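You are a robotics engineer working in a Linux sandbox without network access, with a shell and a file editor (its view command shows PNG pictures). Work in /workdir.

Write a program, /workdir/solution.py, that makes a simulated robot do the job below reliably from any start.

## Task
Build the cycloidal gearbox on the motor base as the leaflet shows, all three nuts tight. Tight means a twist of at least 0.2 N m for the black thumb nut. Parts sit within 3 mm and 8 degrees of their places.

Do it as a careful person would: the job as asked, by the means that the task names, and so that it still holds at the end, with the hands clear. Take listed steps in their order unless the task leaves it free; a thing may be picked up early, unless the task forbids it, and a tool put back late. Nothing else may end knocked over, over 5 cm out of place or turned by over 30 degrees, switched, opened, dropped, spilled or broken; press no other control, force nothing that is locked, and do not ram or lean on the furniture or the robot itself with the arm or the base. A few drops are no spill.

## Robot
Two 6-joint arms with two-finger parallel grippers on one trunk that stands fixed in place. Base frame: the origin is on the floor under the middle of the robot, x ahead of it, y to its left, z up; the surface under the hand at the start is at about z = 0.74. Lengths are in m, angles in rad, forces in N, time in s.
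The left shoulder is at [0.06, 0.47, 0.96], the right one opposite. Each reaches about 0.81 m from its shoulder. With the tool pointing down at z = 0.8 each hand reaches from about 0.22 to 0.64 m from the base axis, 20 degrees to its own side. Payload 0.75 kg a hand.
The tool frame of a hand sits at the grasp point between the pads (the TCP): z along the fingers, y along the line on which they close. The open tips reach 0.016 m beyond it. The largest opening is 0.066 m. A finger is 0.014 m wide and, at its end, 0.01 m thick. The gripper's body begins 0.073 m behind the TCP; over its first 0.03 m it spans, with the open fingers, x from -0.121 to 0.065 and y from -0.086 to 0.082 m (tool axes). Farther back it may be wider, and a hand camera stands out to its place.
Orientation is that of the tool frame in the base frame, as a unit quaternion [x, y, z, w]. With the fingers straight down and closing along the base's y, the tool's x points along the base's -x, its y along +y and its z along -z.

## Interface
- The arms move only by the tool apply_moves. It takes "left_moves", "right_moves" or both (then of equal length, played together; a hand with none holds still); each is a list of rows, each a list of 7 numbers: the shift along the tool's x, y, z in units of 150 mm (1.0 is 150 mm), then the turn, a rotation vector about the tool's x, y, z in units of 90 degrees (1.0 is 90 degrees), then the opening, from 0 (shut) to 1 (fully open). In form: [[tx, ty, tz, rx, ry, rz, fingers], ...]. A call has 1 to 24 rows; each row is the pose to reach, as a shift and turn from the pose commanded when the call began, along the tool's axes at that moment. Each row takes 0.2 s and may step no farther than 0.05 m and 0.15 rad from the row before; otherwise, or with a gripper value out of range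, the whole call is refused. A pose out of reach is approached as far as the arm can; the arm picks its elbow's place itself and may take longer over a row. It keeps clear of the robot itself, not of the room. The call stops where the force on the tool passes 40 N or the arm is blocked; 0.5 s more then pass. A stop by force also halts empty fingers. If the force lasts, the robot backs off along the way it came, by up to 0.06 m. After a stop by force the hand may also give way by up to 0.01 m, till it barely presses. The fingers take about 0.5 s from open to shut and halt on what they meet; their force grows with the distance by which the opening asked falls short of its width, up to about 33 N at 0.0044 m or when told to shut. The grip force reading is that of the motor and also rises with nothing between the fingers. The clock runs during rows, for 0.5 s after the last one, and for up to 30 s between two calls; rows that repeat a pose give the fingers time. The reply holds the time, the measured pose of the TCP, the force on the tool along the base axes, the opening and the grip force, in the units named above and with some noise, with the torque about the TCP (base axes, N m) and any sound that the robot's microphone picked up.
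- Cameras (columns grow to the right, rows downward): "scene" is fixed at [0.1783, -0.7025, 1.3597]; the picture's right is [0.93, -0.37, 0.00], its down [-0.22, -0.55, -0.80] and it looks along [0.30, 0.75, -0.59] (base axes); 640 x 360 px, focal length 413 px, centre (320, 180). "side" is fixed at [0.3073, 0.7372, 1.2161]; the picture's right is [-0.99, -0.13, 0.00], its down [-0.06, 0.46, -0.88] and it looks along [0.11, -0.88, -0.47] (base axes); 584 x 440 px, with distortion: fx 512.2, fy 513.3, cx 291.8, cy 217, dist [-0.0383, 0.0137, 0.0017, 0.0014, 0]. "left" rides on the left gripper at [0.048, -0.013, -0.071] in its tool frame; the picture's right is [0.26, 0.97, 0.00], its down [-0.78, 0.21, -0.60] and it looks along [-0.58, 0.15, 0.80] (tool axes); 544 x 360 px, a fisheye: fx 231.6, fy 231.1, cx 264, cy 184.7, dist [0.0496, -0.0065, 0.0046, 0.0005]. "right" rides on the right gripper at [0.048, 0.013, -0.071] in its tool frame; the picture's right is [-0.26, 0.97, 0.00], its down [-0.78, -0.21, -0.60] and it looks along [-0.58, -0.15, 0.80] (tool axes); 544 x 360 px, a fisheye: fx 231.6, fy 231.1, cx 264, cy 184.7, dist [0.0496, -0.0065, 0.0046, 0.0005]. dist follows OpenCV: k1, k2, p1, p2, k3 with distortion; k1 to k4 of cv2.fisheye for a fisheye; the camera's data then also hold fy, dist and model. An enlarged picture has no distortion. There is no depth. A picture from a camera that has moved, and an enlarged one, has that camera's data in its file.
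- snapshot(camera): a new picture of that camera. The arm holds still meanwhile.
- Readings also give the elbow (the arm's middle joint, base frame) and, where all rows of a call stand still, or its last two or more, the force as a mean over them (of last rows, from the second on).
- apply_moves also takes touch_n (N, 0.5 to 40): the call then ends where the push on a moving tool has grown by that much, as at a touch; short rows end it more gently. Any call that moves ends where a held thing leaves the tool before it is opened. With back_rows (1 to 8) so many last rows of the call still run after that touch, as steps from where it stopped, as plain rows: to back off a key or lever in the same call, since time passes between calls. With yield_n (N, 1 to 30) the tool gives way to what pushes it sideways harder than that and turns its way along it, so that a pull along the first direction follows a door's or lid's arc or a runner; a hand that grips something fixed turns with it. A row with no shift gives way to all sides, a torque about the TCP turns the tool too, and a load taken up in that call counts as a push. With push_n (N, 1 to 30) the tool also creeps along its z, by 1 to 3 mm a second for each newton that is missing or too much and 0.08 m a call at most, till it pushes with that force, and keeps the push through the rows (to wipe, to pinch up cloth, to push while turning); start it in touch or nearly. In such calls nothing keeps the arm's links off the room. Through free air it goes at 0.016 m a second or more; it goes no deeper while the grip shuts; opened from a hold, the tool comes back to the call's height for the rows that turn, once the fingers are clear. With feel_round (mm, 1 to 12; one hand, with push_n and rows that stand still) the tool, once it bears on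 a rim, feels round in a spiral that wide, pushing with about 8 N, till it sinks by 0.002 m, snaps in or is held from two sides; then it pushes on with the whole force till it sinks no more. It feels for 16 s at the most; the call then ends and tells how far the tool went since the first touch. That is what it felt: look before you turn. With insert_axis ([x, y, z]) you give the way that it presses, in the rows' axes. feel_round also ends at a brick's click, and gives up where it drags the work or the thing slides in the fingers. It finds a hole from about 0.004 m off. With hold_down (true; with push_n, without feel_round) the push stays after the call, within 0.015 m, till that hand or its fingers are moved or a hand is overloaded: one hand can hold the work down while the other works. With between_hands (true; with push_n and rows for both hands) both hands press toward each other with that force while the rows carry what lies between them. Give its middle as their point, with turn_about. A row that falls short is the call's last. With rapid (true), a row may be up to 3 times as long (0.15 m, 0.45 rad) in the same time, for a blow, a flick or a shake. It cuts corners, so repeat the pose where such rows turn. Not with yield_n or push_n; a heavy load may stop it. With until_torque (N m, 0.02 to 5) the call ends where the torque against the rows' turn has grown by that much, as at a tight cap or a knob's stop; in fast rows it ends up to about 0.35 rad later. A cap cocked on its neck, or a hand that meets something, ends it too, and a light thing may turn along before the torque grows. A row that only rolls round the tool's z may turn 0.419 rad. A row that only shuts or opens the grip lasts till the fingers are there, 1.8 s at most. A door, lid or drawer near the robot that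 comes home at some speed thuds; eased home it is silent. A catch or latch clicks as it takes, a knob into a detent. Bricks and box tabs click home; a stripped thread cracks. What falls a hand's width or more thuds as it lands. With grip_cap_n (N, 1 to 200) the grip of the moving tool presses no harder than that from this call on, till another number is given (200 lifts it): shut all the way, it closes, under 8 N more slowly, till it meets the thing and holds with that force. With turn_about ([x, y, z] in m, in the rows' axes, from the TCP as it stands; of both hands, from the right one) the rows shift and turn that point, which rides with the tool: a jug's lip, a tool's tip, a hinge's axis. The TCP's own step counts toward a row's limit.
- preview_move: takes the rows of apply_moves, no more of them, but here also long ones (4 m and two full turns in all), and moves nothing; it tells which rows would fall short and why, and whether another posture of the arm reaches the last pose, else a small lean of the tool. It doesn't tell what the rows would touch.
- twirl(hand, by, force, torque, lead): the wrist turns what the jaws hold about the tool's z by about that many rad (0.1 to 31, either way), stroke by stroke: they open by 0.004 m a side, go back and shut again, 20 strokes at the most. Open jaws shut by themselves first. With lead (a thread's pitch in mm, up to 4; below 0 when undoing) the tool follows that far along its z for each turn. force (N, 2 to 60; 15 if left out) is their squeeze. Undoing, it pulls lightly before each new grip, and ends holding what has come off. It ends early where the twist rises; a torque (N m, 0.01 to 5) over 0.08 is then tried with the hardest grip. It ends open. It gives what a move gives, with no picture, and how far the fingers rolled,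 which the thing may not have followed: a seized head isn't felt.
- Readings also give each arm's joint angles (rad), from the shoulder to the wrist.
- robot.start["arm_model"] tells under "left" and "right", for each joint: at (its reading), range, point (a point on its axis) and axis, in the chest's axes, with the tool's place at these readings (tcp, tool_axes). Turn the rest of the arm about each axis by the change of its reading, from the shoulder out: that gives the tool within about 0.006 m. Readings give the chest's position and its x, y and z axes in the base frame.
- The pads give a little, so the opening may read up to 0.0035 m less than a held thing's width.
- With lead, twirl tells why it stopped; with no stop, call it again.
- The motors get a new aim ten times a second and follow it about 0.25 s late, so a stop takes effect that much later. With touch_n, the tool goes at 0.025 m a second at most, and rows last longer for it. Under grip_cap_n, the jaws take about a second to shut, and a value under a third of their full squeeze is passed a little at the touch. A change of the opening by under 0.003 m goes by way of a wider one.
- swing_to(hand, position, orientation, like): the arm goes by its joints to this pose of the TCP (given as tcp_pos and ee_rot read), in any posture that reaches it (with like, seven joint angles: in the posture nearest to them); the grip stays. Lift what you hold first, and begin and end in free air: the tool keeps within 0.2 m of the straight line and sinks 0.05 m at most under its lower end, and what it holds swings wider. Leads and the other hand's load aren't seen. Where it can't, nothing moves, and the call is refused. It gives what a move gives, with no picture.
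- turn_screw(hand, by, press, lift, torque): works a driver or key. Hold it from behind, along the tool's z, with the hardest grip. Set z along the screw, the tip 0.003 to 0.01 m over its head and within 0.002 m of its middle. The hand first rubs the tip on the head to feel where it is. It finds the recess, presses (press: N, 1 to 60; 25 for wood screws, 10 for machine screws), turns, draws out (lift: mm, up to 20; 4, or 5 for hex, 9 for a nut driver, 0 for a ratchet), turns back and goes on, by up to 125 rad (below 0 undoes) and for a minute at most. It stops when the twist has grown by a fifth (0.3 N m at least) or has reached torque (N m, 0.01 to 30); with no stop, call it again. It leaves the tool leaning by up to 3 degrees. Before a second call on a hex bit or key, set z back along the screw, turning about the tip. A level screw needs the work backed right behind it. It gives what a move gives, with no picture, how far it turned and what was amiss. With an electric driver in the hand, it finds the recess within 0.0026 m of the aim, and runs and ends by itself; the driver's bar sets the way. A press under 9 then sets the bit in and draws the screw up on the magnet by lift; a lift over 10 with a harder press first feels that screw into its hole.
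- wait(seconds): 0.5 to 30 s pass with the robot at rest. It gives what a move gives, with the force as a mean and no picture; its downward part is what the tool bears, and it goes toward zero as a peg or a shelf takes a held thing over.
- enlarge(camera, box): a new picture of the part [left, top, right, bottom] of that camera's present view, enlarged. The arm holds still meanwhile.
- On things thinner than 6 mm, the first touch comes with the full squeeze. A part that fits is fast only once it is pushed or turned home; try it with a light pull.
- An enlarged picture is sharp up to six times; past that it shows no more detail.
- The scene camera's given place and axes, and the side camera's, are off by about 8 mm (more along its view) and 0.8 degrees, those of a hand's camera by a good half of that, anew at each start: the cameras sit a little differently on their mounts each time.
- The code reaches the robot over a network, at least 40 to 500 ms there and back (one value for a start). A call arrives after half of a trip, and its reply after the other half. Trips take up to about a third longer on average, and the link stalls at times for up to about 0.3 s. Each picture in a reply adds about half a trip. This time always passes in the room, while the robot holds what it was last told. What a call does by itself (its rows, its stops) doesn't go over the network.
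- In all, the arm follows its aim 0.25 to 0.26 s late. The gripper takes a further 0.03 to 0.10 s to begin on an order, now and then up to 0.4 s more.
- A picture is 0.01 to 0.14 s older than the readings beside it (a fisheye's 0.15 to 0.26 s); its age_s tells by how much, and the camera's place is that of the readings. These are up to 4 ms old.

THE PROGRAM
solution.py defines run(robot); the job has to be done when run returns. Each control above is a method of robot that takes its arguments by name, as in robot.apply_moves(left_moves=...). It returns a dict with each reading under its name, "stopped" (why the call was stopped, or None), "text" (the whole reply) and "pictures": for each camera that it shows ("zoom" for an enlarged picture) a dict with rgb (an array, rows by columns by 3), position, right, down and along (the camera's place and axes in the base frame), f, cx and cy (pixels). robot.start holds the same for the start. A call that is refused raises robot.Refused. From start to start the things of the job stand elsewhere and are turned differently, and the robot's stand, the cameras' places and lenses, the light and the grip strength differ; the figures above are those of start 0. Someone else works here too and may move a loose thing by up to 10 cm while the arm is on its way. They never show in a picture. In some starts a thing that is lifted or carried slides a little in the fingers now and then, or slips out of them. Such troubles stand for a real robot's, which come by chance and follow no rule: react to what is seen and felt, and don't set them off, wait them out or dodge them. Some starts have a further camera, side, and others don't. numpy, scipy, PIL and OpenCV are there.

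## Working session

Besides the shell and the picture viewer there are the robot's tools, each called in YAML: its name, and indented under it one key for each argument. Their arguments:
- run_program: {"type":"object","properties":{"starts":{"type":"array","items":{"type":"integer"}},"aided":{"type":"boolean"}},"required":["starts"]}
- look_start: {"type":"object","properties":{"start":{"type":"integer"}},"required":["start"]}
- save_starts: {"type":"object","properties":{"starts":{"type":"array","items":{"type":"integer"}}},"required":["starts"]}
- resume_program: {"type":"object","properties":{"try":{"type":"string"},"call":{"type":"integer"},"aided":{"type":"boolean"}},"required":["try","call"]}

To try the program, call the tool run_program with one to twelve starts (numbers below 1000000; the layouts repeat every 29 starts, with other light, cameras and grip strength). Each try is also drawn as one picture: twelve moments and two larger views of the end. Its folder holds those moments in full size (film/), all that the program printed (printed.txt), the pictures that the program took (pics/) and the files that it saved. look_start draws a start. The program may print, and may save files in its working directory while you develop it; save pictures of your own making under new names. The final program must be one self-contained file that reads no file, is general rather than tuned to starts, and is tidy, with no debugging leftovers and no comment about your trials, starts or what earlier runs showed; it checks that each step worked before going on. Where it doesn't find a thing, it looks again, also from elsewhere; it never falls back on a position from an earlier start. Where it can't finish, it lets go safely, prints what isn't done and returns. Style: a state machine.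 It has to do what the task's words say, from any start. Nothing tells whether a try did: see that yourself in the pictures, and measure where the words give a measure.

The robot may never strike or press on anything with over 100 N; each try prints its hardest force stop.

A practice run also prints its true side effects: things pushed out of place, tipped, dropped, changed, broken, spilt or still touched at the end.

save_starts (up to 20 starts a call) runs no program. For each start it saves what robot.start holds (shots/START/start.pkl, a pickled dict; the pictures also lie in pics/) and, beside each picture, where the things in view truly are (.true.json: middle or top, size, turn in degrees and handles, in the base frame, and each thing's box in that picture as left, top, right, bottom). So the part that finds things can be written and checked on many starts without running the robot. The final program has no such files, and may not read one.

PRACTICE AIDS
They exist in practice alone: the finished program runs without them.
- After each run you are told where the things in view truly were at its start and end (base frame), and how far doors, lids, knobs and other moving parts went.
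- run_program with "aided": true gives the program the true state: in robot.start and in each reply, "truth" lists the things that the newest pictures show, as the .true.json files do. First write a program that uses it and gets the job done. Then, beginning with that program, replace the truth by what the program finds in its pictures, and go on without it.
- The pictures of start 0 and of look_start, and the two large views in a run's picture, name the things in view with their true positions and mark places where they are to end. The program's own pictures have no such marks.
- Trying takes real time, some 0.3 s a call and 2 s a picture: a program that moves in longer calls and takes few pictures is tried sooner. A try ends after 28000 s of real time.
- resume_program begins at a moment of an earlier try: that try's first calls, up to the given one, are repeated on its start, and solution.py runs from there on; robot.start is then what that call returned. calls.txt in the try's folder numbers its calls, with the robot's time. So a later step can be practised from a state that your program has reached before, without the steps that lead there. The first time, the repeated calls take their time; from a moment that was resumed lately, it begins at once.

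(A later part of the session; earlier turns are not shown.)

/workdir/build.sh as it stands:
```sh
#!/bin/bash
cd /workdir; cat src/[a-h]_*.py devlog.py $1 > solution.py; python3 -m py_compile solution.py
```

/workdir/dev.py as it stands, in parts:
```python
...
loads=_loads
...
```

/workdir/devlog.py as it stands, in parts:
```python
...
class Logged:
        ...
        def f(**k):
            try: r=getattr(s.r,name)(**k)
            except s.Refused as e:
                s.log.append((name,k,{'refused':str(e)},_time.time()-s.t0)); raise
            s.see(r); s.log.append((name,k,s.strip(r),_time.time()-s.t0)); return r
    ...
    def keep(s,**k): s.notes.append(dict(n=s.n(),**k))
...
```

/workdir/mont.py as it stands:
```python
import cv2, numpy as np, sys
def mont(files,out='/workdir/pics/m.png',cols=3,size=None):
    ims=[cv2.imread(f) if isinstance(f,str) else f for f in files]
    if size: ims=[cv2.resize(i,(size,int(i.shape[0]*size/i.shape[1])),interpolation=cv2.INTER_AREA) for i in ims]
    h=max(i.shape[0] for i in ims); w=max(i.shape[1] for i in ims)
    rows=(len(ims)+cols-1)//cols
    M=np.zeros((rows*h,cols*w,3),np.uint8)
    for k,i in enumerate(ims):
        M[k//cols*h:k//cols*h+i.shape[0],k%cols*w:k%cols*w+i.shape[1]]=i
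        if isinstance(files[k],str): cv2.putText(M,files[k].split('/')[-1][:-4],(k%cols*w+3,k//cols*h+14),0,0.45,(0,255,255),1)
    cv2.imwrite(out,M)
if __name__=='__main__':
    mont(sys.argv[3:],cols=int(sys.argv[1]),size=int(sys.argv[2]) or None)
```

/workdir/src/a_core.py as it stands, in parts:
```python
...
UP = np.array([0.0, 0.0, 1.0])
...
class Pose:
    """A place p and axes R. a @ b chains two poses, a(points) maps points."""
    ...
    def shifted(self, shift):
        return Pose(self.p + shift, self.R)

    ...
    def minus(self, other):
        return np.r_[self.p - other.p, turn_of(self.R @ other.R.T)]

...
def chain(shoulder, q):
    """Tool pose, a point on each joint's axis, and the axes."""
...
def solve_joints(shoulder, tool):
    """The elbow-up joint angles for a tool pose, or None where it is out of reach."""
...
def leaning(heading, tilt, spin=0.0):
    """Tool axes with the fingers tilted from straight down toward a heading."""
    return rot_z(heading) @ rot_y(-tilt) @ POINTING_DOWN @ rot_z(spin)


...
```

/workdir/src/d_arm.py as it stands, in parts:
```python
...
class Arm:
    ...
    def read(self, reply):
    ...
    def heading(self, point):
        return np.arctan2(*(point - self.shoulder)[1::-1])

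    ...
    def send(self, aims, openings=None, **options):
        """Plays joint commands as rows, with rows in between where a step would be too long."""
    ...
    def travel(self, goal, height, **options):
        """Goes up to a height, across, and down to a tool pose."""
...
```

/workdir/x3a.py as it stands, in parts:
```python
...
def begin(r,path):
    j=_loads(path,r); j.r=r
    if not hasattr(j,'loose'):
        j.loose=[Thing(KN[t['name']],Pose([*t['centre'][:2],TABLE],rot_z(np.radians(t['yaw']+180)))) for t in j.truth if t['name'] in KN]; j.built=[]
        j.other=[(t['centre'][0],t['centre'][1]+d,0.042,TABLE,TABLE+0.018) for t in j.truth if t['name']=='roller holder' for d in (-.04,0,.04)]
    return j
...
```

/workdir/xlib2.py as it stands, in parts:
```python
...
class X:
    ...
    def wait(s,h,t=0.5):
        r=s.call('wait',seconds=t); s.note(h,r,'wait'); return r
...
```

resume_program:
  try: "runs/010_start0"
  call: 46

```text
start 0: the program ran to its end; ended at 168 s after 58 calls; force stops 0; side effects: none; picture: runs/012_start0/film.png
truly, at the start (base frame, m): brass cam middle [0.54, 0.023, 0.751], turned -177.0 degrees; steel roller middle [0.558, 0.071, 0.758], turned 154.0 degrees; steel roller middle [0.594, -0.047, 0.758], turned -143.0 degrees; steel roller middle [0.372, 0.137, 0.758], turned 85.0 degrees; steel roller middle [0.263, 0.263, 0.758], turned 33.0 degrees; steel roller middle [0.471, 0.227, 0.758], turned -117.0 degrees; steel roller middle [0.456, 0.162, 0.758], turned 78.0 degrees; steel roller middle [0.307, -0.178, 0.758], turned 161.0 degrees; green lobed disc middle [0.571, 0.144, 0.751], turned 97.0 degrees; purple output flange middle [0.585, 0.218, 0.768], turned 169.0 degrees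; clear cover middle [0.553, -0.266, 0.75], turned -169.0 degrees; black thumb nut middle [0.274, -0.278, 0.748], turned -58.0 degrees; black thumb nut middle [0.232, -0.179, 0.748], turned 15.0 degrees; black thumb nut middle [0.407, -0.147, 0.748], turned 166.0 degrees; roller holder middle [0.29, 0.17, 0.749], turned -90.0 degrees; motor base middle [0.405, -0.02, 0.795], turned -90.0 degrees
truly, at the end (base frame, m): brass cam middle [0.54, 0.023, 0.751], turned -177.0 degrees; steel roller middle [0.558, 0.071, 0.758], turned 154.0 degrees; steel roller middle [0.594, -0.047, 0.758], turned -143.0 degrees; steel roller middle [0.372, 0.137, 0.758], turned 85.0 degrees; steel roller middle [0.263, 0.263, 0.758], turned 33.0 degrees; steel roller middle [0.471, 0.227, 0.758], turned -117.0 degrees; steel roller middle [0.456, 0.162, 0.758], turned 78.0 degrees; steel roller middle [0.307, -0.178, 0.758], turned 161.0 degrees; green lobed disc middle [0.571, 0.144, 0.751], turned 97.0 degrees; purple output flange middle [0.585, 0.218, 0.768], turned 169.0 degrees; clear cover middle [0.553, -0.266, 0.75], turned -169.0 degrees; black thumb nut middle [0.274, -0.278, 0.748], turned -58.0 degrees; black thumb nut middle [0.232, -0.179, 0.748], turned 15.0 degrees; blue lock pin middle [0.281, 0.458, 0.755], turned -90.0 degrees; brass collet middle [0.285, -0.49, 0.766], turned -90.0 degrees; blue lock pin middle [0.281, 0.502, 0.755], turned -90.0 degrees
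  -0.6  -3.7   3.4
-66  -6.2 -27.7 -51.1  -0.6  16.2  -6.6 | -17.9 -43.0  14.9 -33.2 -53.7 -24.6
8  -0.8  -6.0  -5.3   0.6   0.9   0.9 |   6.4   9.3  13.5   2.6  -1.3   4.8
-66  -7.4 -48.2  -5.5  -5.3 -11.5  -5.0 | -16.7 -22.5 -30.7 -28.5 -25.9 -26.2
-20  -4.1  -7.2  -0.3   0.7  -6.0  -2.9 |  -1.5 -17.5  -8.2 -11.5  -8.4  -5.3
wait [ -0.0032 -13.4501 -11.6351 -11.2062  -4.9893  -5.7458] [0.     9.6533 4.1469 0.0294 0.1018 0.    ]
8   2.7  -2.5   3.3   2.5  -0.3   3.7 |   0.5   8.3   1.1   2.0   2.5   0.4
16   1.3  -3.6  -0.6   4.9  -1.2  -2.9 |   5.2  17.4   9.7   3.5   7.4  11.0
8  -2.0 -11.6  -5.3  -0.4  -5.2  -6.6 |   5.3  17.5   9.6   4.8   7.4  10.7
0  -2.5 -19.9  -4.3  -1.3  -9.8  -2.0 |   2.5  17.7   3.8   1.8   8.0   2.2
-10   0.4 -29.6  -7.7  -6.3  -9.3  -1.6 |  -4.4  17.4   1.3   1.7   2.6  -3.3
-20  -1.3 -38.6  -8.9  -3.2  -5.1  -0.2 |  -6.6  16.4  -3.5  -6.3  -6.7  -9.7
-30  -1.2 -40.9  -9.3  -5.8  -6.8  -0.1 | -10.7   8.7  -9.1  -8.7 -10.0 -14.8
-40  -4.4 -44.1  -7.0   0.0  -6.8  -5.2 | -11.5   1.9 -17.5 -19.6 -14.9 -14.6
-50  -2.8 -40.6 -10.5   1.8  -5.8  -5.2 | -17.1 -11.5 -19.9 -26.3 -20.9 -19.6
-58  -0.8 -44.1  -7.1  -1.3  -6.3  -3.3 | -22.3 -16.1 -28.1 -27.2 -24.5 -25.6
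-66   0.3 -42.0  -6.6  -2.0  -8.9   4.7 | -26.6 -26.1 -33.4 -30.6 -25.9 -37.6
-74  -1.6 -43.3  -9.7  -3.3  -6.1   0.7 | -27.9 -32.9 -35.1 -33.2 -32.7 -37.5
-64   2.5 -32.7  -3.7   1.5   2.2   5.5 | -28.0 -33.4 -35.2 -33.1 -35.9 -37.3
-54   4.3 -22.7   2.1   0.9   6.3   3.5 | -25.8 -33.5 -34.9 -27.5 -35.0 -30.4
-44   6.9 -12.6  -1.6  -0.5   6.7   8.8 | -24.4 -33.6 -25.3 -21.0 -30.4 -30.6
-34   2.4  -5.5   0.6   2.6   5.5   6.8 | -15.9 -30.7 -21.4 -19.2 -24.3 -23.7
-24   4.7  -3.8   3.4   2.7   0.0   3.6 | -14.2 -22.3 -18.2 -14.3 -13.8 -15.5
-16   3.6  -3.0  -2.0   0.5   3.1   3.5 |  -9.9 -15.1  -8.1  -8.1 -12.9 -11.4
-8   2.1  -3.7   2.1   2.0   0.9   3.9 |  -5.2  -6.5  -7.3  -5.5  -6.7  -7.8
0   2.8  -1.6  -0.3   5.3   4.8  -0.9 |  -2.8  -0.6  -0.1  -4.8  -6.5   1.0
8   5.1  -2.4   2.7  -3.6   2.2   7.2 |  -1.9   8.3   1.7   8.0   0.0  -3.1
-66  -0.1 -41.1  -7.1  -6.5  -6.9  -0.5 | -26.3 -27.0 -33.0 -26.1 -27.9 -32.4
8   2.2  -0.1  -0.9   3.0   4.2   0.2 |   1.0   5.9   5.2   1.4  -1.9   3.9
-66  -1.2 -35.0 -15.2  -7.3  -7.1   1.6 | -25.2 -33.1 -24.8 -25.3 -27.7 -34.4
-20   3.1   0.0   0.0   1.9   2.8  -0.4 | -11.0 -22.2 -12.5 -11.4 -14.6  -9.4
wait [ -9.883  -21.6562  -8.8138 -10.7293 -13.791   -8.2163] [ 0.      7.0522  3.5414 -0.0129  0.1337  0.    ]
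calls 58 real 59 s
```

```bash
cd /workdir && head -23 runs/012_start0/printed.txt; cat x3.py > x3a.py; cat >> x3a.py <<'E'
def main(r):
    j=begin(r,'/workdir/runs/010_start0/ck_46.pkl')
    a=j.arms[0]; p=[0.42,-0.03,0.92]
    a.travel(Pose(p,leaning(a.heading(np.array(p)),0.1)),0.95)
    c=a.aim.copy(); q0=a.q.copy()
    def show(t): print(t,' '.join('%5.1f'%x for x in (a.aim-a.q)*1e3),'|',' '.join('%5.1f'%x for x in (a.q-q0)*1e3))
    for k in range(4): a.send([c,c]); show('same')
    for k in range(4): a.read(r.wait(seconds=1)); show('wait')
    for k in range(3): a.send([c]*12); show('same12')
    for k in range(8): a.send([c+np.array([0,0,0,0,0,.002*(k+1)])]*2); show('j5')
    c=a.aim.copy()
    for k in range(8): a.send([c+np.array([0.002*(k+1),0,0,0,0,0])]*2); show('j0')
    c=a.aim.copy()
    for k in range(6): c=a.aim.copy(); a.send([c+np.ones(6)*.002*i for i in range(1,6)]+[c+.01]); show('ramp')
    for k in range(4): c=a.aim.copy(); a.send([c+np.ones(6)*.002*i for i in range(1,6)]+[c+.01],touch_n=20); show('touch')
    print(a.reply['text'])
E
./build.sh x3a.py
```

```text
8   3.8 -11.4   7.4   0.1  -8.6   5.9 |   1.8  14.7   0.8   3.1   8.1  -0.1
16   0.2  -3.6  -1.8   4.7  -0.1   4.8 |   8.6  14.9  14.8   2.5   3.6   5.0
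8  -2.6 -14.3  -5.9   0.6  -6.8   0.9 |   8.2  17.5  14.1   2.6   6.3   4.9
0  -2.8 -22.3  -9.8   1.6  -6.7  -1.6 |   5.2  17.6  13.2  -2.4   2.2   3.4
-10  -3.4 -32.1   1.0  -1.9  -3.6  -2.5 |   1.8  17.4  -3.6  -4.0  -5.8  -0.7
-20  -5.3 -42.0  -3.0   1.9  -2.6  -7.8 |  -0.4  17.3  -5.6 -12.7 -11.9  -0.4
-30  -5.4 -50.8  -8.9   2.0  -2.0  -9.9 |  -4.2  16.1  -5.7 -17.8 -17.5  -3.4
-40  -3.0 -49.4 -10.8  -2.4  -5.6  -1.5 | -10.7   4.7  -9.8 -18.4 -18.9 -16.7
-50  -3.1 -43.1 -16.6  -0.8  -1.5  -6.0 | -14.6 -11.6 -10.0 -25.0 -27.9 -17.2
-58  -1.4 -49.5  -7.3  -3.8  -5.9  -2.7 | -19.5 -13.2 -24.1 -26.0 -27.6 -24.5
-66  -1.7 -49.1 -10.9  -4.2  -7.6  -0.9 | -22.3 -21.6 -25.2 -29.6 -29.9 -30.3
-74  -2.3 -40.9 -16.3  -2.3   4.0  -3.9 | -24.9 -37.8 -24.7 -35.5 -45.5 -31.3
-64   0.7 -31.0 -11.6   4.1   8.5   0.7 | -24.0 -37.7 -23.3 -36.9 -45.0 -30.9
-54   0.3 -20.5  -4.9   6.0   0.1   3.1 | -19.5 -38.2 -24.1 -33.8 -31.5 -28.4
-44   1.9 -10.7   0.5   2.2  -2.6   8.3 | -17.1 -38.0 -23.4 -25.0 -23.9 -28.5
-34   2.5  -3.7  -8.4   0.3   1.1   2.2 | -13.8 -35.0  -8.6 -18.1 -22.6 -17.5
-24   2.5   2.3 -13.4   1.7   6.8   3.9 |  -9.7 -31.0   2.4 -14.5 -23.3 -14.1
-16   0.6  -0.5 -12.2   3.9   4.8   3.8 |  -4.7 -20.2   6.0 -12.7 -17.3 -10.1
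-8   3.3   2.5 -14.6   2.8   8.9   6.5 |  -4.1 -15.2  13.3  -7.6 -17.4  -8.8
0   0.8  -0.2 -11.1   4.0   6.9  -1.7 |   1.6  -4.5  14.5  -4.8 -11.4   3.5
8   1.8  -1.1  -8.6   3.8   3.2   2.3 |   3.8   4.4  16.9  -0.6  -3.7   3.4
-66  -6.2 -27.7 -51.1  -0.6  16.2  -6.6 | -17.9 -43.0  14.9 -33.2 -53.7 -24.6
8  -0.8  -6.0  -5.3   0.6   0.9   0.9 |   6.4   9.3  13.5   2.6  -1.3   4.8
```

resume_program:
  try: "runs/010_start0"
  call: 46

```text
start 0: the program ran to its end; ended at 144 s after 39 calls; force stops 0; side effects: none; picture: runs/013_start0/film.png
truly, at the start (base frame, m): brass cam middle [0.54, 0.023, 0.751], turned -177.0 degrees; steel roller middle [0.558, 0.071, 0.758], turned 154.0 degrees; steel roller middle [0.594, -0.047, 0.758], turned -143.0 degrees; steel roller middle [0.372, 0.137, 0.758], turned 85.0 degrees; steel roller middle [0.263, 0.263, 0.758], turned 33.0 degrees; steel roller middle [0.471, 0.227, 0.758], turned -117.0 degrees; steel roller middle [0.456, 0.162, 0.758], turned 78.0 degrees; steel roller middle [0.307, -0.178, 0.758], turned 161.0 degrees; green lobed disc middle [0.571, 0.144, 0.751], turned 97.0 degrees; purple output flange middle [0.585, 0.218, 0.768], turned 169.0 degrees; clear cover middle [0.553, -0.266, 0.75], turned -169.0 degrees; black thumb nut middle [0.274, -0.278, 0.748], turned -58.0 degrees; black thumb nut middle [0.232, -0.179, 0.748], turned 15.0 degrees; black thumb nut middle [0.407, -0.147, 0.748], turned 166.0 degrees; roller holder middle [0.29, 0.17, 0.749], turned -90.0 degrees; motor base middle [0.405, -0.02, 0.795], turned -90.0 degrees
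truly, at the end (base frame, m): brass cam middle [0.54, 0.023, 0.751], turned -177.0 degrees; steel roller middle [0.558, 0.071, 0.758], turned 154.0 degrees; steel roller middle [0.594, -0.047, 0.758], turned -143.0 degrees; steel roller middle [0.372, 0.137, 0.758], turned 85.0 degrees; steel roller middle [0.263, 0.263, 0.758], turned 33.0 degrees; steel roller middle [0.471, 0.227, 0.758], turned -117.0 degrees; steel roller middle [0.456, 0.162, 0.758], turned 78.0 degrees; steel roller middle [0.307, -0.178, 0.758], turned 161.0 degrees; green lobed disc middle [0.571, 0.144, 0.751], turned 97.0 degrees; purple output flange middle [0.585, 0.218, 0.768], turned 169.0 degrees; clear cover middle [0.553, -0.266, 0.75], turned -169.0 degrees; black thumb nut middle [0.274, -0.278, 0.748], turned -58.0 degrees; black thumb nut middle [0.232, -0.179, 0.748], turned 15.0 degrees; black thumb nut middle [0.407, -0.147, 0.748], turned 166.0 degrees; motor base middle [0.405, -0.02, 0.795], turned -90.0 degrees; roller holder middle [0.29, 0.17, 0.749], turned -90.0 degrees
0   3.3 |   1.7   5.2  12.9  -3.7  -6.0   8.3
j5  -0.4 -17.5   2.9   3.5  -7.7   5.1 |   2.1   5.5  12.8  -4.0  -6.3   8.4
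j5  -0.5 -17.7   2.7   3.5  -7.7   7.1 |   2.2   5.8  13.0  -4.0  -6.3   8.5
j5  -0.0 -17.6  -4.1  -2.0  -0.7   5.6 |   1.7   5.7  19.8   1.5 -13.3  11.9
j0   1.6 -17.7  -4.3  -0.6  -2.3   4.1 |   2.0   5.8  20.0   0.1 -11.8  13.4
j0   1.7 -17.9  -4.1  -0.4  -2.7   2.2 |   3.9   5.9  19.9  -0.2 -11.3  15.4
j0   1.3 -18.3  -4.9  -0.3  -2.9  -0.6 |   6.3   6.3  20.6  -0.2 -11.1  18.2
j0   3.2 -18.5  -5.1  -0.4  -2.9  -0.7 |   6.4   6.6  20.8  -0.2 -11.2  18.2
j0   2.2 -17.9  -9.0   0.1   2.8  -0.2 |   9.4   6.0  24.7  -0.6 -16.8  17.7
j0   3.2 -17.9  -9.3  -0.5   2.8   0.1 |  10.4   6.0  25.0  -0.0 -16.9  17.4
j0   2.4 -18.7  -9.0  -0.0   2.5   0.1 |  13.3   6.8  24.7  -0.5 -16.5  17.5
j0   3.1 -18.7  -9.0   0.2   2.5   0.2 |  14.5   6.8  24.7  -0.7 -16.5  17.3
ramp   2.2  -9.0  -1.1  -0.5   4.1   0.4 |  25.5   7.1  26.9  10.0  -8.1  27.1
ramp   4.3  -8.3  -3.7   0.9   3.4   6.1 |  33.4  16.3  39.5  18.6   2.5  31.5
ramp   1.4  -3.3 -11.1   5.4   6.2  -2.7 |  46.2  21.4  56.9  24.1   9.7  50.2
ramp   1.5  -8.5  -1.5   3.5   4.0   1.8 |  56.1  36.6  57.3  36.0  21.9  55.7
ramp   1.8 -16.8  10.4   2.1  -6.9   6.7 |  65.8  54.9  55.4  47.4  42.9  60.8
ramp   3.2  -9.5   3.1   2.1   0.8   6.0 |  74.4  57.6  72.7  57.4  45.2  71.6
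touch   3.6  -6.9  -8.9  -0.0   5.0   2.1 |  84.1  64.9  94.6  69.5  50.9  85.4
touch   2.9 -12.1   0.8   2.0   2.3   5.6 |  94.8  80.2  95.0  77.5  63.6  91.9
touch   2.6  -9.6   0.6   3.0   3.2   1.4 | 105.0  87.7 105.2  86.4  72.8 106.2
touch   0.7  -6.9  -8.0   3.4   2.7   2.8 | 116.9  94.9 123.7  96.0  83.3 114.8
t: 143.7
left_tcp_pos: [0.264, 0.4211, 1.0582]
left_ee_rot: [0.067, 0.997, 0.011, 0.031]
left_contact_force: [1.6, -0.2, 0.4]
left_ft_torque: [-0.01, 0.01, 0.0]
left_width: 0.0663
left_gripper_force: 0.1
left_joint angles: [0.269, -0.536, 0.0, 2.075, -0.035, 1.545, 0.133]
left_elbow: [-0.0356, 0.4979, 1.2473]
right_tcp_pos: [0.3198, -0.0253, 0.8253]
right_ee_rot: [-0.451, 0.886, -0.024, -0.108]
right_contact_force: [-3.7, -7.0, 1.3]
right_ft_torque: [0.18, -0.09, -0.01]
right_width: 0.0662
right_gripper_force: 0.0
right_joint angles: [1.016, 0.878, 0.0, 0.981, 0.07, 1.492, 0.059]
right_elbow: [0.2014, -0.2441, 1.1039]
right joints allow a turn about the tool's z of: [2.967, -2.967]
chest position: [-0.0001, 0.0, 0.9599]
chest axes: [[1.0, 0.0, 0.0], [0.0, 1.0, 0.0], [0.0, 0.0, 1.0]]
calls 39 real 41 s
```

```bash
cd /workdir && head -32 runs/013_start0/printed.txt
```

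```text
same   1.6 -12.2  14.7  -0.5 -12.9   1.5 |   0.0   0.3   1.0   0.0  -1.2   0.0
same   1.8 -12.7  14.0  -0.5 -13.0   1.6 |  -0.1   0.7   1.7  -0.0  -1.1  -0.0
same   1.6 -13.1  13.3  -0.2 -12.9   1.5 |   0.1   1.2   2.5  -0.3  -1.1   0.0
same   1.5 -12.9  12.2  -0.2 -12.5   1.5 |   0.1   1.0   3.6  -0.3  -1.5   0.1
wait   1.4 -13.9  11.9  -0.5 -11.7   1.5 |   0.2   1.9   3.8   0.0  -2.3   0.1
wait   1.4 -13.9  10.4  -0.5 -10.9   1.4 |   0.2   2.0   5.3   0.0  -3.1   0.1
wait   1.4 -14.5   9.4  -0.2 -11.7   1.4 |   0.3   2.6   6.3  -0.3  -2.3   0.2
wait   1.3 -14.4   7.9  -0.2 -11.0   1.4 |   0.3   2.5   7.8  -0.3  -3.0   0.2
same12   1.4 -15.5   8.0  -0.0 -11.1   2.0 |   0.2   3.6   7.7  -0.5  -2.9  -0.5
same12   1.2 -16.0   7.0  -0.4 -11.0   1.9 |   0.5   4.1   8.8  -0.1  -3.0  -0.4
same12   1.0 -16.7   6.5  -0.2 -10.1   0.6 |   0.6   4.8   9.3  -0.3  -4.0   1.0
j5   1.1 -17.4   6.4  -0.2  -8.1   2.6 |   0.5   5.5   9.3  -0.4  -5.9   0.9
j5   1.1 -17.2   5.0  -0.2  -7.5   4.6 |   0.6   5.3  10.7  -0.3  -6.5   1.0
j5   0.9 -17.0   4.4  -0.2  -8.0   6.5 |   0.7   5.1  11.3  -0.3  -6.1   1.0
j5   0.8 -17.4   4.1   0.1  -8.5   8.5 |   0.8   5.5  11.6  -0.6  -5.6   1.1
j5  -0.1 -17.1   2.8   3.2  -8.0   3.3 |   1.7   5.2  12.9  -3.7  -6.0   8.3
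j5  -0.4 -17.5   2.9   3.5  -7.7   5.1 |   2.1   5.5  12.8  -4.0  -6.3   8.4
j5  -0.5 -17.7   2.7   3.5  -7.7   7.1 |   2.2   5.8  13.0  -4.0  -6.3   8.5
j5  -0.0 -17.6  -4.1  -2.0  -0.7   5.6 |   1.7   5.7  19.8   1.5 -13.3  11.9
j0   1.6 -17.7  -4.3  -0.6  -2.3   4.1 |   2.0   5.8  20.0   0.1 -11.8  13.4
j0   1.7 -17.9  -4.1  -0.4  -2.7   2.2 |   3.9   5.9  19.9  -0.2 -11.3  15.4
j0   1.3 -18.3  -4.9  -0.3  -2.9  -0.6 |   6.3   6.3  20.6  -0.2 -11.1  18.2
j0   3.2 -18.5  -5.1  -0.4  -2.9  -0.7 |   6.4   6.6  20.8  -0.2 -11.2  18.2
j0   2.2 -17.9  -9.0   0.1   2.8  -0.2 |   9.4   6.0  24.7  -0.6 -16.8  17.7
j0   3.2 -17.9  -9.3  -0.5   2.8   0.1 |  10.4   6.0  25.0  -0.0 -16.9  17.4
j0   2.4 -18.7  -9.0  -0.0   2.5   0.1 |  13.3   6.8  24.7  -0.5 -16.5  17.5
j0   3.1 -18.7  -9.0   0.2   2.5   0.2 |  14.5   6.8  24.7  -0.7 -16.5  17.3
ramp   2.2  -9.0  -1.1  -0.5   4.1   0.4 |  25.5   7.1  26.9  10.0  -8.1  27.1
ramp   4.3  -8.3  -3.7   0.9   3.4   6.1 |  33.4  16.3  39.5  18.6   2.5  31.5
ramp   1.4  -3.3 -11.1   5.4   6.2  -2.7 |  46.2  21.4  56.9  24.1   9.7  50.2
ramp   1.5  -8.5  -1.5   3.5   4.0   1.8 |  56.1  36.6  57.3  36.0  21.9  55.7
ramp   1.8 -16.8  10.4   2.1  -6.9   6.7 |  65.8  54.9  55.4  47.4  42.9  60.8
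```

```bash
cd /workdir && cat > h5.py <<'E'
from dev import *
log,_=loads('runs/013_start0/log.pkl'); j=loads('runs/010_start0/ck_46.pkl'); a=j.arms[0]
q0=None
for name,k,rep,t in log[2:]:
    q=np.array(rep['right_joint angles'])[[0,1,3,4,5,6]]*a.signs
    tool=Pose(rep['right_tcp_pos'],Rotation.from_quat(rep['right_ee_rot']).as_matrix())
    if q0 is None: q0=q; print(rep['right_joint angles'],rep['right_tcp_pos'],rep['right_ee_rot'])
    e=np.array(rep['right_elbow'])-chain(a.shoulder,q)[1][2]
    print(name[:5],' '.join('%6.1f'%x for x in (q-q0)*1e3),'| tcp-fk',' '.join('%5.1f'%x for x in tool.minus(chain(a.shoulder,q)[0])*1e3),'| elbow',' '.join('%5.1f'%x for x in e*1e3))
E
python3 h5.py
```

```text
[0.899, 0.784, 0.0, 0.859, -0.026, 1.41, -0.056] [0.4201, -0.0262, 0.9106] [-0.459, 0.887, 0.007, 0.047]
apply    0.0    0.0    0.0    0.0    0.0    0.0 | tcp-fk   0.9   0.1   0.9   2.5  -1.7  -2.9 | elbow   2.3  -0.1  -2.2
apply    0.0    0.0    0.0    0.0   -2.0    0.0 | tcp-fk   0.5  -0.3   0.4   0.9  -0.4  -3.0 | elbow   0.2   0.4   0.1
apply    0.0    0.0    0.0    0.0   -2.0    0.0 | tcp-fk   0.4  -0.6  -0.1   0.9  -0.4  -3.0 | elbow   0.2   0.4   0.1
apply    0.0    0.0    1.0    0.0   -2.0    0.0 | tcp-fk   0.5  -0.4  -0.3  -1.0  -0.2  -3.0 | elbow   0.2   0.4   0.1
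apply    0.0    1.0    3.0    0.0   -2.0    0.0 | tcp-fk   0.7  -0.1   0.7   1.4  -2.1  -3.0 | elbow   0.1   0.3   0.4
wait    0.0    1.0    3.0    0.0   -3.0    0.0 | tcp-fk   0.5  -0.1   0.1  -0.3   0.3  -3.1 | elbow   0.1   0.3   0.4
wait    0.0    1.0    5.0    0.0   -3.0    0.0 | tcp-fk   0.7   0.2   0.2   1.2  -0.9  -3.1 | elbow   0.1   0.3   0.4
wait    0.0    1.0    5.0    0.0   -3.0    0.0 | tcp-fk   0.4  -0.2  -0.5  -1.5  -0.1  -3.1 | elbow   0.1   0.3   0.4
wait    0.0    1.0    7.0    0.0   -3.0    0.0 | tcp-fk   0.6   0.0  -0.3   0.1  -1.3  -3.1 | elbow   0.1   0.3   0.4
apply    0.0    3.0    7.0    0.0   -3.0    0.0 | tcp-fk   0.7  -0.1   0.3   1.6  -2.6  -1.4 | elbow  -0.1  -0.0   0.9
apply    0.0    3.0    8.0    0.0   -3.0    0.0 | tcp-fk   0.5   0.1   0.0   1.4  -1.4  -1.4 | elbow   2.7  -0.8  -1.4
apply    0.0    5.0    8.0    0.0   -5.0    2.0 | tcp-fk   0.2  -0.2   0.6   1.3  -1.5   0.6 | elbow   2.5  -1.1  -0.9
apply    0.0    5.0    8.0    0.0   -7.0    2.0 | tcp-fk   0.3  -0.3   0.2  -0.3  -0.3   0.5 | elbow   2.5  -1.1  -0.9
apply    0.0    5.0   10.0    0.0   -7.0    2.0 | tcp-fk   0.5   0.0   0.5   1.3  -1.5   0.5 | elbow   2.5  -1.1  -0.9
apply    0.0    5.0   10.0    0.0   -7.0    2.0 | tcp-fk   0.2  -0.2   0.4   1.3  -1.5   0.5 | elbow   2.5  -1.1  -0.9
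apply    0.0    5.0   10.0    0.0   -7.0    2.0 | tcp-fk   0.1  -0.3   0.1  -1.4  -0.7   0.5 | elbow   2.5  -1.1  -0.9
apply    0.0    5.0   12.0   -4.0   -7.0    9.0 | tcp-fk  -0.3   0.4   0.5   0.6   0.1   0.8 | elbow  -3.3   0.9  -0.3
apply    2.0    5.0   12.0   -4.0   -7.0    9.0 | tcp-fk   0.6  -0.2   0.3   0.6   0.1  -1.2 | elbow  -2.9   0.6  -0.3
apply    2.0    5.0   12.0   -4.0   -7.0    9.0 | tcp-fk   0.5  -0.2   0.1   0.6   0.1  -1.2 | elbow  -2.9   0.6  -0.3
apply    2.0    5.0   19.0    2.0  -14.0   12.0 | tcp-fk   0.9  -0.4   0.2  -0.5  -0.9  -3.1 | elbow  -2.9   0.6  -0.3
apply    2.0    5.0   19.0    0.0  -12.0   14.0 | tcp-fk   0.6  -0.2   0.1   2.2  -0.7  -1.2 | elbow  -2.9   0.6  -0.3
apply    3.0    5.0   19.0    0.0  -12.0   16.0 | tcp-fk   0.2   0.1   0.1  -0.7   0.1  -0.3 | elbow  -2.7   0.5  -0.3
apply    5.0    5.0   19.0    0.0  -12.0   19.0 | tcp-fk  -0.2   0.0  -0.4  -0.9  -0.1   0.7 | elbow  -2.3   0.1  -0.3
apply    5.0    5.0   19.0    0.0  -12.0   19.0 | tcp-fk  -0.3   0.0  -0.6  -0.9  -0.1   0.7 | elbow  -2.3   0.1  -0.3
apply    9.0    5.0   24.0    0.0  -17.0   18.0 | tcp-fk   0.6   0.0   0.1   0.0  -1.9  -1.8 | elbow  -0.1   0.3  -0.3
apply   10.0    5.0   24.0    0.0  -17.0   18.0 | tcp-fk   0.4  -0.0  -0.0   1.7  -1.0  -0.9 | elbow   0.1   0.2  -0.3
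apply   12.0    7.0   24.0    0.0  -17.0   18.0 | tcp-fk   0.1   0.3   0.8   1.5  -3.2  -0.3 | elbow   0.3  -0.0   0.4
apply   14.0    7.0   24.0    0.0  -17.0   18.0 | tcp-fk   0.5  -0.0   0.8   1.4  -3.2  -0.5 | elbow   0.7  -0.3   0.4
apply   24.0    7.0   26.0   10.0   -9.0   28.0 | tcp-fk  -0.1   0.3   0.6   0.7  -0.7   0.9 | elbow   0.7   1.5   0.5
apply   33.0   15.0   38.0   19.0    2.0   32.0 | tcp-fk   0.4  -0.3  -0.4  -0.1  -0.9  -1.1 | elbow   3.8   3.9  -1.1
apply   45.0   21.0   56.0   24.0    9.0   51.0 | tcp-fk   0.0   0.3   0.4   0.9  -0.4   0.4 | elbow   3.0   1.5   0.5
apply   56.0   36.0   56.0   36.0   21.0   56.0 | tcp-fk   0.4  -0.3   0.1   0.5  -0.0  -2.0 | elbow  -1.9  -0.1  -2.3
apply   64.0   54.0   54.0   47.0   42.0   61.0 | tcp-fk  -0.5   0.3  -0.1   0.2   0.1  -0.7 | elbow   0.4   1.6  -1.4
apply   73.0   57.0   71.0   57.0   44.0   72.0 | tcp-fk  -0.4   0.0   0.0   0.4   0.3  -0.5 | elbow   0.5  -1.1  -1.3
apply   84.0   64.0   94.0   70.0   51.0   86.0 | tcp-fk   0.8   0.0   0.0   1.4  -1.9  -1.2 | elbow  -0.1   1.0   0.0
apply   94.0   80.0   94.0   78.0   63.0   93.0 | tcp-fk   0.3   0.0   0.4   1.4  -1.7   0.9 | elbow   0.6  -1.8   0.5
apply  105.0   87.0  104.0   87.0   72.0  107.0 | tcp-fk   0.7  -0.3   0.1   0.1  -0.8  -0.6 | elbow  -0.9   0.0   1.1
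apply  117.0   94.0  122.0   96.0   82.0  115.0 | tcp-fk   0.4  -0.5  -0.1  -0.9   0.9  -2.4 | elbow  -0.1  -2.6  -1.8
```

```bash
cd /workdir && cat x3.py > x3a.py; cat >> x3a.py <<'E'
def main(r):
    j=begin(r,'/workdir/runs/010_start0/ck_46.pkl')
    a=j.arms[0]; p=[0.42,-0.13,0.95]
    a.travel(Pose(p,leaning(a.heading(np.array(p)),0.0)),0.95)
    def test(name,f,n=12):
        D=[];L=[]
        for k in range(n):
            q=a.q.copy(); f(k); D.append(a.q-q); L.append(a.aim-a.q)
        D=np.array(D[2:])*1e3; L=np.array(L[2:])*1e3; print(name,'dq sd',D.std(0).round(1),'lead',L.mean(0).round(1),'sd',L.std(0).round(1)); r.keep(tag=name,D=D,L=L)
    e=np.eye(6)
    test('tiny',lambda k:a.send([a.aim+1e-4*e[5]]*2))
    test('j5 2',lambda k:a.send([a.aim+2e-3*e[5]]*2))
    test('j5 30',lambda k:a.send([a.aim+3e-2*e[5]]*2))
    d=np.array([1,1,-1,1,1,1.])
    test('all 8 slow',lambda k:a.send([a.aim+d*1e-3*i for i in range(1,9)]+[a.aim+d*8e-3]),14)
    test('all 8 fast',lambda k:a.send([a.aim-d*8e-3]*2),18)
    test('all 8 one',lambda k:a.send([a.aim+d*8e-3]),18)
E
./build.sh x3a.py
```

```text
(no output)
```

resume_program:
  try: "runs/010_start0"
  call: 46

```text
start 0: the program ran to its end; ended at 191 s after 87 calls; force stops 0; side effects: none; picture: runs/014_start0/film.png
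truly, at the start (base frame, m): brass cam middle [0.54, 0.023, 0.751], turned -177.0 degrees; steel roller middle [0.558, 0.071, 0.758], turned 154.0 degrees; steel roller middle [0.594, -0.047, 0.758], turned -143.0 degrees; steel roller middle [0.372, 0.137, 0.758], turned 85.0 degrees; steel roller middle [0.263, 0.263, 0.758], turned 33.0 degrees; steel roller middle [0.471, 0.227, 0.758], turned -117.0 degrees; steel roller middle [0.456, 0.162, 0.758], turned 78.0 degrees; steel roller middle [0.307, -0.178, 0.758], turned 161.0 degrees; green lobed disc middle [0.571, 0.144, 0.751], turned 97.0 degrees; purple output flange middle [0.585, 0.218, 0.768], turned 169.0 degrees; clear cover middle [0.553, -0.266, 0.75], turned -169.0 degrees; black thumb nut middle [0.274, -0.278, 0.748], turned -58.0 degrees; black thumb nut middle [0.232, -0.179, 0.748], turned 15.0 degrees; black thumb nut middle [0.407, -0.147, 0.748], turned 166.0 degrees; roller holder middle [0.29, 0.17, 0.749], turned -90.0 degrees; motor base middle [0.405, -0.02, 0.795], turned -90.0 degrees
truly, at the end (base frame, m): brass cam middle [0.54, 0.023, 0.751], turned -177.0 degrees; steel roller middle [0.558, 0.071, 0.758], turned 154.0 degrees; steel roller middle [0.594, -0.047, 0.758], turned -143.0 degrees; steel roller middle [0.372, 0.137, 0.758], turned 85.0 degrees; steel roller middle [0.263, 0.263, 0.758], turned 33.0 degrees; steel roller middle [0.471, 0.227, 0.758], turned -117.0 degrees; steel roller middle [0.456, 0.162, 0.758], turned 78.0 degrees; steel roller middle [0.307, -0.178, 0.758], turned 161.0 degrees; green lobed disc middle [0.571, 0.144, 0.751], turned 97.0 degrees; purple output flange middle [0.585, 0.218, 0.768], turned 169.0 degrees; clear cover middle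 [0.553, -0.266, 0.75], turned -169.0 degrees; black thumb nut middle [0.274, -0.278, 0.748], turned -58.0 degrees; black thumb nut middle [0.232, -0.179, 0.748], turned 15.0 degrees; black thumb nut middle [0.407, -0.147, 0.748], turned 166.0 degrees; motor base middle [0.405, -0.02, 0.795], turned -90.0 degrees; blue lock pin middle [0.281, 0.458, 0.755], turned -90.0 degrees
tiny dq sd [0.7 0.1 0.2 0.3 0.4 0.2] lead [  1.8 -14.8  -1.7   0.1  -6.7   3.6] sd [1.5 0.3 0.1 0.3 0.9 0.4]
j5 2 dq sd [0.1 0.3 2.  0.3 3.1 2.5] lead [  0.5 -16.5  -4.1  -0.3  -2.4   4.7] sd [0.1 0.4 3.8 0.3 4.4 1.7]
j5 30 dq sd [0.1 0.3 0.5 0.3 0.6 2.7] lead [  0.5 -16.5  -8.1  -1.    0.8   5.8] sd [0.2 0.3 0.5 0.8 0.9 1.6]
all 8 slow dq sd [1.3 4.1 4.6 2.8 4.5 4. ] lead [  0.9  -5.  -14.3   5.3   4.    1.5] sd [0.8 2.6 3.1 1.6 2.6 2.4]
all 8 fast dq sd [1.6 5.2 6.6 3.  6.1 3.9] lead [ -2.3 -45.1   2.   -2.7  -2.7  -3.9] sd [1.2 4.7 5.6 2.  5.1 2.7]
all 8 one dq sd [1.7 4.3 4.6 3.4 5.6 4.4] lead [  0.9  -2.1 -21.3   4.    5.8   2.1] sd [1.2 5.7 5.  2.  4.4 2.8]
calls 87 real 80 s
```

```bash
cd /workdir && cat x3.py > x3a.py; cat >> x3a.py <<'E'
def main(r):
    j=begin(r,'/workdir/runs/010_start0/ck_46.pkl')
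    a=j.arms[0]; p=[0.42,-0.08,0.95]
    a.travel(Pose(p,leaning(a.heading(np.array(p)),0.1)),0.95)
    c=a.q+np.array([0,-.025,-.008,0,0,0]); a.send([c]*3); rng=np.random.default_rng(0)
    def test(name,f,n=10):
        D=[];L=[]
        for k in range(n):
            q=a.q.copy(); f(k); D.append(a.q-q); L.append(a.aim-a.q)
        D=np.array(D[1:])*1e3; L=np.array(L[1:])*1e3; print(name,'dq sd',D.std(0).round(1),'lead',L.mean(0).round(1),'sd',L.std(0).round(1)); r.keep(tag=name,D=D,L=L)
    w=np.array([0,0,0,1,1,1.])
    def wig(mask,shape,c):
        def f(k):
            t=c+mask*rng.normal(size=6)*0.004; a.send([t+mask*s*1e-3 for s in shape])
        return f
    test('w step',wig(w,[-25,-25,0,0],c))
    test('w ramp',wig(w,[-25,-25,-17,-9,0,0],c))
    test('w decay',wig(w,[-20,18,-16,14,-12,10,-8,6,-4,0],c))
    m=np.array([.6,2,1.3,1,1,1])
    test('all step',wig(m,[-30,-30,0,0],c+[0,.02,.008,0,0,0]))
    test('all ramp',wig(m,[-35,-35,-24,-16,-8,0,0],c+[0,.02,.008,0,0,0]))
    test('all decay',wig(m,[-22,20,-18,16,-14,12,-10,8,-6,4,-2,0],c))
    m=np.array([0,1,0,0,0,0])
    a.send([c]*2);c=a.aim.copy()
    for k in range(14):
        q=a.q.copy(); a.send([a.aim+m*0.004]*2); print('%.0f'%((a.aim-a.q)[1]*1e3),((a.q-q)*1e3).round(0),end='')
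E
./build.sh x3a.py
```

```text
(no output)
```

resume_program:
  try: "runs/010_start0"
  call: 46

```text
start 0: the program ran to its end; ended at 242 s after 78 calls; force stops 0; side effects: none; picture: runs/015_start0/film.png
truly, at the start (base frame, m): brass cam middle [0.54, 0.023, 0.751], turned -177.0 degrees; steel roller middle [0.558, 0.071, 0.758], turned 154.0 degrees; steel roller middle [0.594, -0.047, 0.758], turned -143.0 degrees; steel roller middle [0.372, 0.137, 0.758], turned 85.0 degrees; steel roller middle [0.263, 0.263, 0.758], turned 33.0 degrees; steel roller middle [0.471, 0.227, 0.758], turned -117.0 degrees; steel roller middle [0.456, 0.162, 0.758], turned 78.0 degrees; steel roller middle [0.307, -0.178, 0.758], turned 161.0 degrees; green lobed disc middle [0.571, 0.144, 0.751], turned 97.0 degrees; purple output flange middle [0.585, 0.218, 0.768], turned 169.0 degrees; clear cover middle [0.553, -0.266, 0.75], turned -169.0 degrees; black thumb nut middle [0.274, -0.278, 0.748], turned -58.0 degrees; black thumb nut middle [0.232, -0.179, 0.748], turned 15.0 degrees; black thumb nut middle [0.407, -0.147, 0.748], turned 166.0 degrees; roller holder middle [0.29, 0.17, 0.749], turned -90.0 degrees; motor base middle [0.405, -0.02, 0.795], turned -90.0 degrees
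truly, at the end (base frame, m): brass cam middle [0.54, 0.023, 0.751], turned -177.0 degrees; steel roller middle [0.558, 0.071, 0.758], turned 154.0 degrees; steel roller middle [0.594, -0.047, 0.758], turned -143.0 degrees; steel roller middle [0.372, 0.137, 0.758], turned 85.0 degrees; steel roller middle [0.263, 0.263, 0.758], turned 33.0 degrees; steel roller middle [0.471, 0.227, 0.758], turned -117.0 degrees; steel roller middle [0.456, 0.162, 0.758], turned 78.0 degrees; steel roller middle [0.307, -0.178, 0.758], turned 161.0 degrees; green lobed disc middle [0.571, 0.144, 0.751], turned 97.0 degrees; purple output flange middle [0.585, 0.218, 0.768], turned 169.0 degrees; clear cover middle [0.553, -0.266, 0.75], turned -169.0 degrees; black thumb nut middle [0.274, -0.278, 0.748], turned -58.0 degrees; black thumb nut middle [0.232, -0.179, 0.748], turned 15.0 degrees; black thumb nut middle [0.407, -0.147, 0.748], turned 166.0 degrees; motor base middle [0.405, -0.02, 0.795], turned -90.0 degrees; blue lock pin middle [0.281, 0.458, 0.755], turned -90.0 degrees
w step dq sd [1.3 0.5 2.2 5.4 8.5 6. ] lead [ -1.6 -24.1  -6.7   2.7   1.6   2.1] sd [1.2 0.5 1.8 1.5 4.3 3. ]
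w ramp dq sd [0.4 0.4 2.7 5.8 6.3 4.6] lead [ -0.6 -23.   -9.1   3.4   2.5   4.3] sd [0.3 0.5 2.8 1.5 4.5 1.6]
w decay dq sd [0.5 0.4 3.8 4.9 7.5 4. ] lead [ -1.3 -21.9  -6.    0.8  -2.   -0.4] sd [0.5 0.4 2.9 0.9 2.3 1.1]
all step dq sd [ 2.6 13.2 11.8  9.6 13.6  5.6] lead [ 1.6 -2.1 -7.5  2.9  6.7  2.9] sd [ 2.5  5.  10.   2.2  6.3  3.4]
all ramp dq sd [ 3.1 14.5  6.8  7.8  9.8  2.1] lead [ 2.2 -4.3 -3.5  3.5  4.1  1.1] sd [1.3 3.6 5.3 1.8 4.1 1.9]
all decay dq sd [ 3.1 10.5 12.7  7.4  8.3  4.9] lead [ -0.1 -27.1  -7.4   0.9  -1.   -0.3] sd [1.6 3.  7.6 1.5 3.8 2. ]
-26 [ -0.  -0.   6.   0. -10.  -1.]-22 [-0. -0.  0. -0.  8. -0.]-18 [ 0. -0.  0. -0. -5.  0.]-14 [-0.  0.  1.  1. -5. -0.]-10 [-1. -0.  0.  1.  6. -0.]-6 [-1.  0. -0. -0. -2. -1.]-3 [-0.  0.  1.  1.  0. -0.]-8 [0. 9. 0. 0. 6. 0.]-4 [ 0.  0. -0. -0. -1.  0.]0 [-0. -0.  5.  0. -9. -0.]-6 [ 0. 10.  0.  0.  8. -1.]-2 [-0. -0. -0. -1. -4.  1.]-6 [ 0.  8.  1.  0.  8. -0.]-2 [-0.  0. -0. -0. -0. -0.]calls 78 real 108 s
```

```bash
cd /workdir && cat x3.py > x3a.py; cat >> x3a.py <<'E'
def main(r):
    j=begin(r,'/workdir/runs/010_start0/ck_46.pkl')
    a=j.arms[0]; p=[0.42,-0.08,0.95]
    a.travel(Pose(p,leaning(a.heading(np.array(p)),0.1)),0.95)
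    c=a.q+np.array([0,-.025,-.008,0,0,0]); a.send([c]*3); rng=np.random.default_rng(0); e=np.eye(6)
    def test(name,f,n=9):
        D=[];L=[]
        for k in range(n):
            q=a.q.copy(); f(k); D.append(a.q-q); L.append(a.aim-a.q)
        D=np.array(D[1:])*1e3; L=np.array(L[1:])*1e3; print(name,'lead',L.mean(0).round(1),'sd',L.std(0).round(1)); r.keep(tag=name,D=D,L=L)
    def wig(mask,shape,c,amp):
        def f(k):
            t=c+mask*rng.normal(size=6)*0.004; n=len(shape); a.send([t+mask*s*1e-3+e[5]*amp*(-1)**(n-i)*(i<n-1) for i,s in enumerate(shape)])
        return f
    m=np.array([.6,2,1.3,1,1,1])
    for amp in (0.02,0.06):
        test('all ramp %.2f'%amp,wig(m,[-35,-35,-24,-16,-8,0,0,0,0],c+[0,.02,.008,0,0,0],amp))
    m=np.array([0,1,0,0,0,0])
    a.send([c]*2);c=a.aim.copy()
    for k in range(14):
        q=a.q.copy(); t=a.aim+m*0.004; a.send([t+e[5]*.025,t-e[5]*.025,t]); print('%.0f'%((a.aim-a.q)[1]*1e3),((a.q-q)*1e3).round(0).astype(int),end='')
    print('\nz'); t=chain(a.shoulder,a.aim)[0]
    for k in range(14):
        q=a.q.copy(); a.send([solve_joints(a.shoulder,t.shifted(-UP*0.0007*(k+1)))]*2); print(((a.q-q)*1e3).round(0).astype(int)[[1,2,4]],end='')
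E
./build.sh x3a.py
```

```text
(no output)
```

resume_program:
  try: "runs/010_start0"
  call: 46

```text
start 0: the program ran to its end; ended at 170 s after 50 calls; force stops 0; side effects: none; picture: runs/016_start0/film.png
truly, at the start (base frame, m): brass cam middle [0.54, 0.023, 0.751], turned -177.0 degrees; steel roller middle [0.558, 0.071, 0.758], turned 154.0 degrees; steel roller middle [0.594, -0.047, 0.758], turned -143.0 degrees; steel roller middle [0.372, 0.137, 0.758], turned 85.0 degrees; steel roller middle [0.263, 0.263, 0.758], turned 33.0 degrees; steel roller middle [0.471, 0.227, 0.758], turned -117.0 degrees; steel roller middle [0.456, 0.162, 0.758], turned 78.0 degrees; steel roller middle [0.307, -0.178, 0.758], turned 161.0 degrees; green lobed disc middle [0.571, 0.144, 0.751], turned 97.0 degrees; purple output flange middle [0.585, 0.218, 0.768], turned 169.0 degrees; clear cover middle [0.553, -0.266, 0.75], turned -169.0 degrees; black thumb nut middle [0.274, -0.278, 0.748], turned -58.0 degrees; black thumb nut middle [0.232, -0.179, 0.748], turned 15.0 degrees; black thumb nut middle [0.407, -0.147, 0.748], turned 166.0 degrees; roller holder middle [0.29, 0.17, 0.749], turned -90.0 degrees; motor base middle [0.405, -0.02, 0.795], turned -90.0 degrees
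truly, at the end (base frame, m): brass cam middle [0.54, 0.023, 0.751], turned -177.0 degrees; steel roller middle [0.558, 0.071, 0.758], turned 154.0 degrees; steel roller middle [0.594, -0.047, 0.758], turned -143.0 degrees; steel roller middle [0.372, 0.137, 0.758], turned 85.0 degrees; steel roller middle [0.263, 0.263, 0.758], turned 33.0 degrees; steel roller middle [0.471, 0.227, 0.758], turned -117.0 degrees; steel roller middle [0.456, 0.162, 0.758], turned 78.0 degrees; steel roller middle [0.307, -0.178, 0.758], turned 161.0 degrees; green lobed disc middle [0.571, 0.144, 0.751], turned 97.0 degrees; purple output flange middle [0.585, 0.218, 0.768], turned 169.0 degrees; clear cover middle [0.553, -0.266, 0.75], turned -169.0 degrees; black thumb nut middle [0.274, -0.278, 0.748], turned -58.0 degrees; black thumb nut middle [0.232, -0.179, 0.748], turned 15.0 degrees; black thumb nut middle [0.407, -0.147, 0.748], turned 166.0 degrees; motor base middle [0.405, -0.02, 0.795], turned -90.0 degrees; blue lock pin middle [0.281, 0.458, 0.755], turned -90.0 degrees
all ramp 0.02 lead [ 0.5 -9.8  2.2  0.6 -2.7 -2.4] sd [1.4 2.1 4.1 0.8 2.7 1.6]
all ramp 0.06 lead [ 0.4 -8.2 -1.9  0.8 -0.8 -5.5] sd [1.2 1.8 5.1 0.8 3.  3.2]
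-15 [ 0  0  0  2 -1 -4]-11 [ 0  0  6  0 -8 -3]-7 [ 0  0 -1  2  4  5]-10 [ 0  7 -7  0  9 -1]-6 [  0   0   0  -2 -10  -2]-4 [-1  2  1  2  2 -4]-7 [0 7 2 0 4 4]-12 [ 0 10 -5  0  2 -5]-9 [ 0  1  0 -2 -4  6]-12 [ 0  7  2  0 -1  0]-11 [ 0  3  2  0 -1 -3]-10 [0 3 0 0 6 2]-6 [0 1 0 0 0 0]-7 [0 4 0 0 0 0]
z
[1 0 0][ 1 -1  0][ 1  0 -4][ 0  0 -1][1 0 0][ 1  1 -4][ 1  6 -6][ 0  1 -1][0 0 0][0 0 0][ 1  0 -3][ 1  1 -1][0 0 0][ 0  0 -3]calls 50 real 62 s
```

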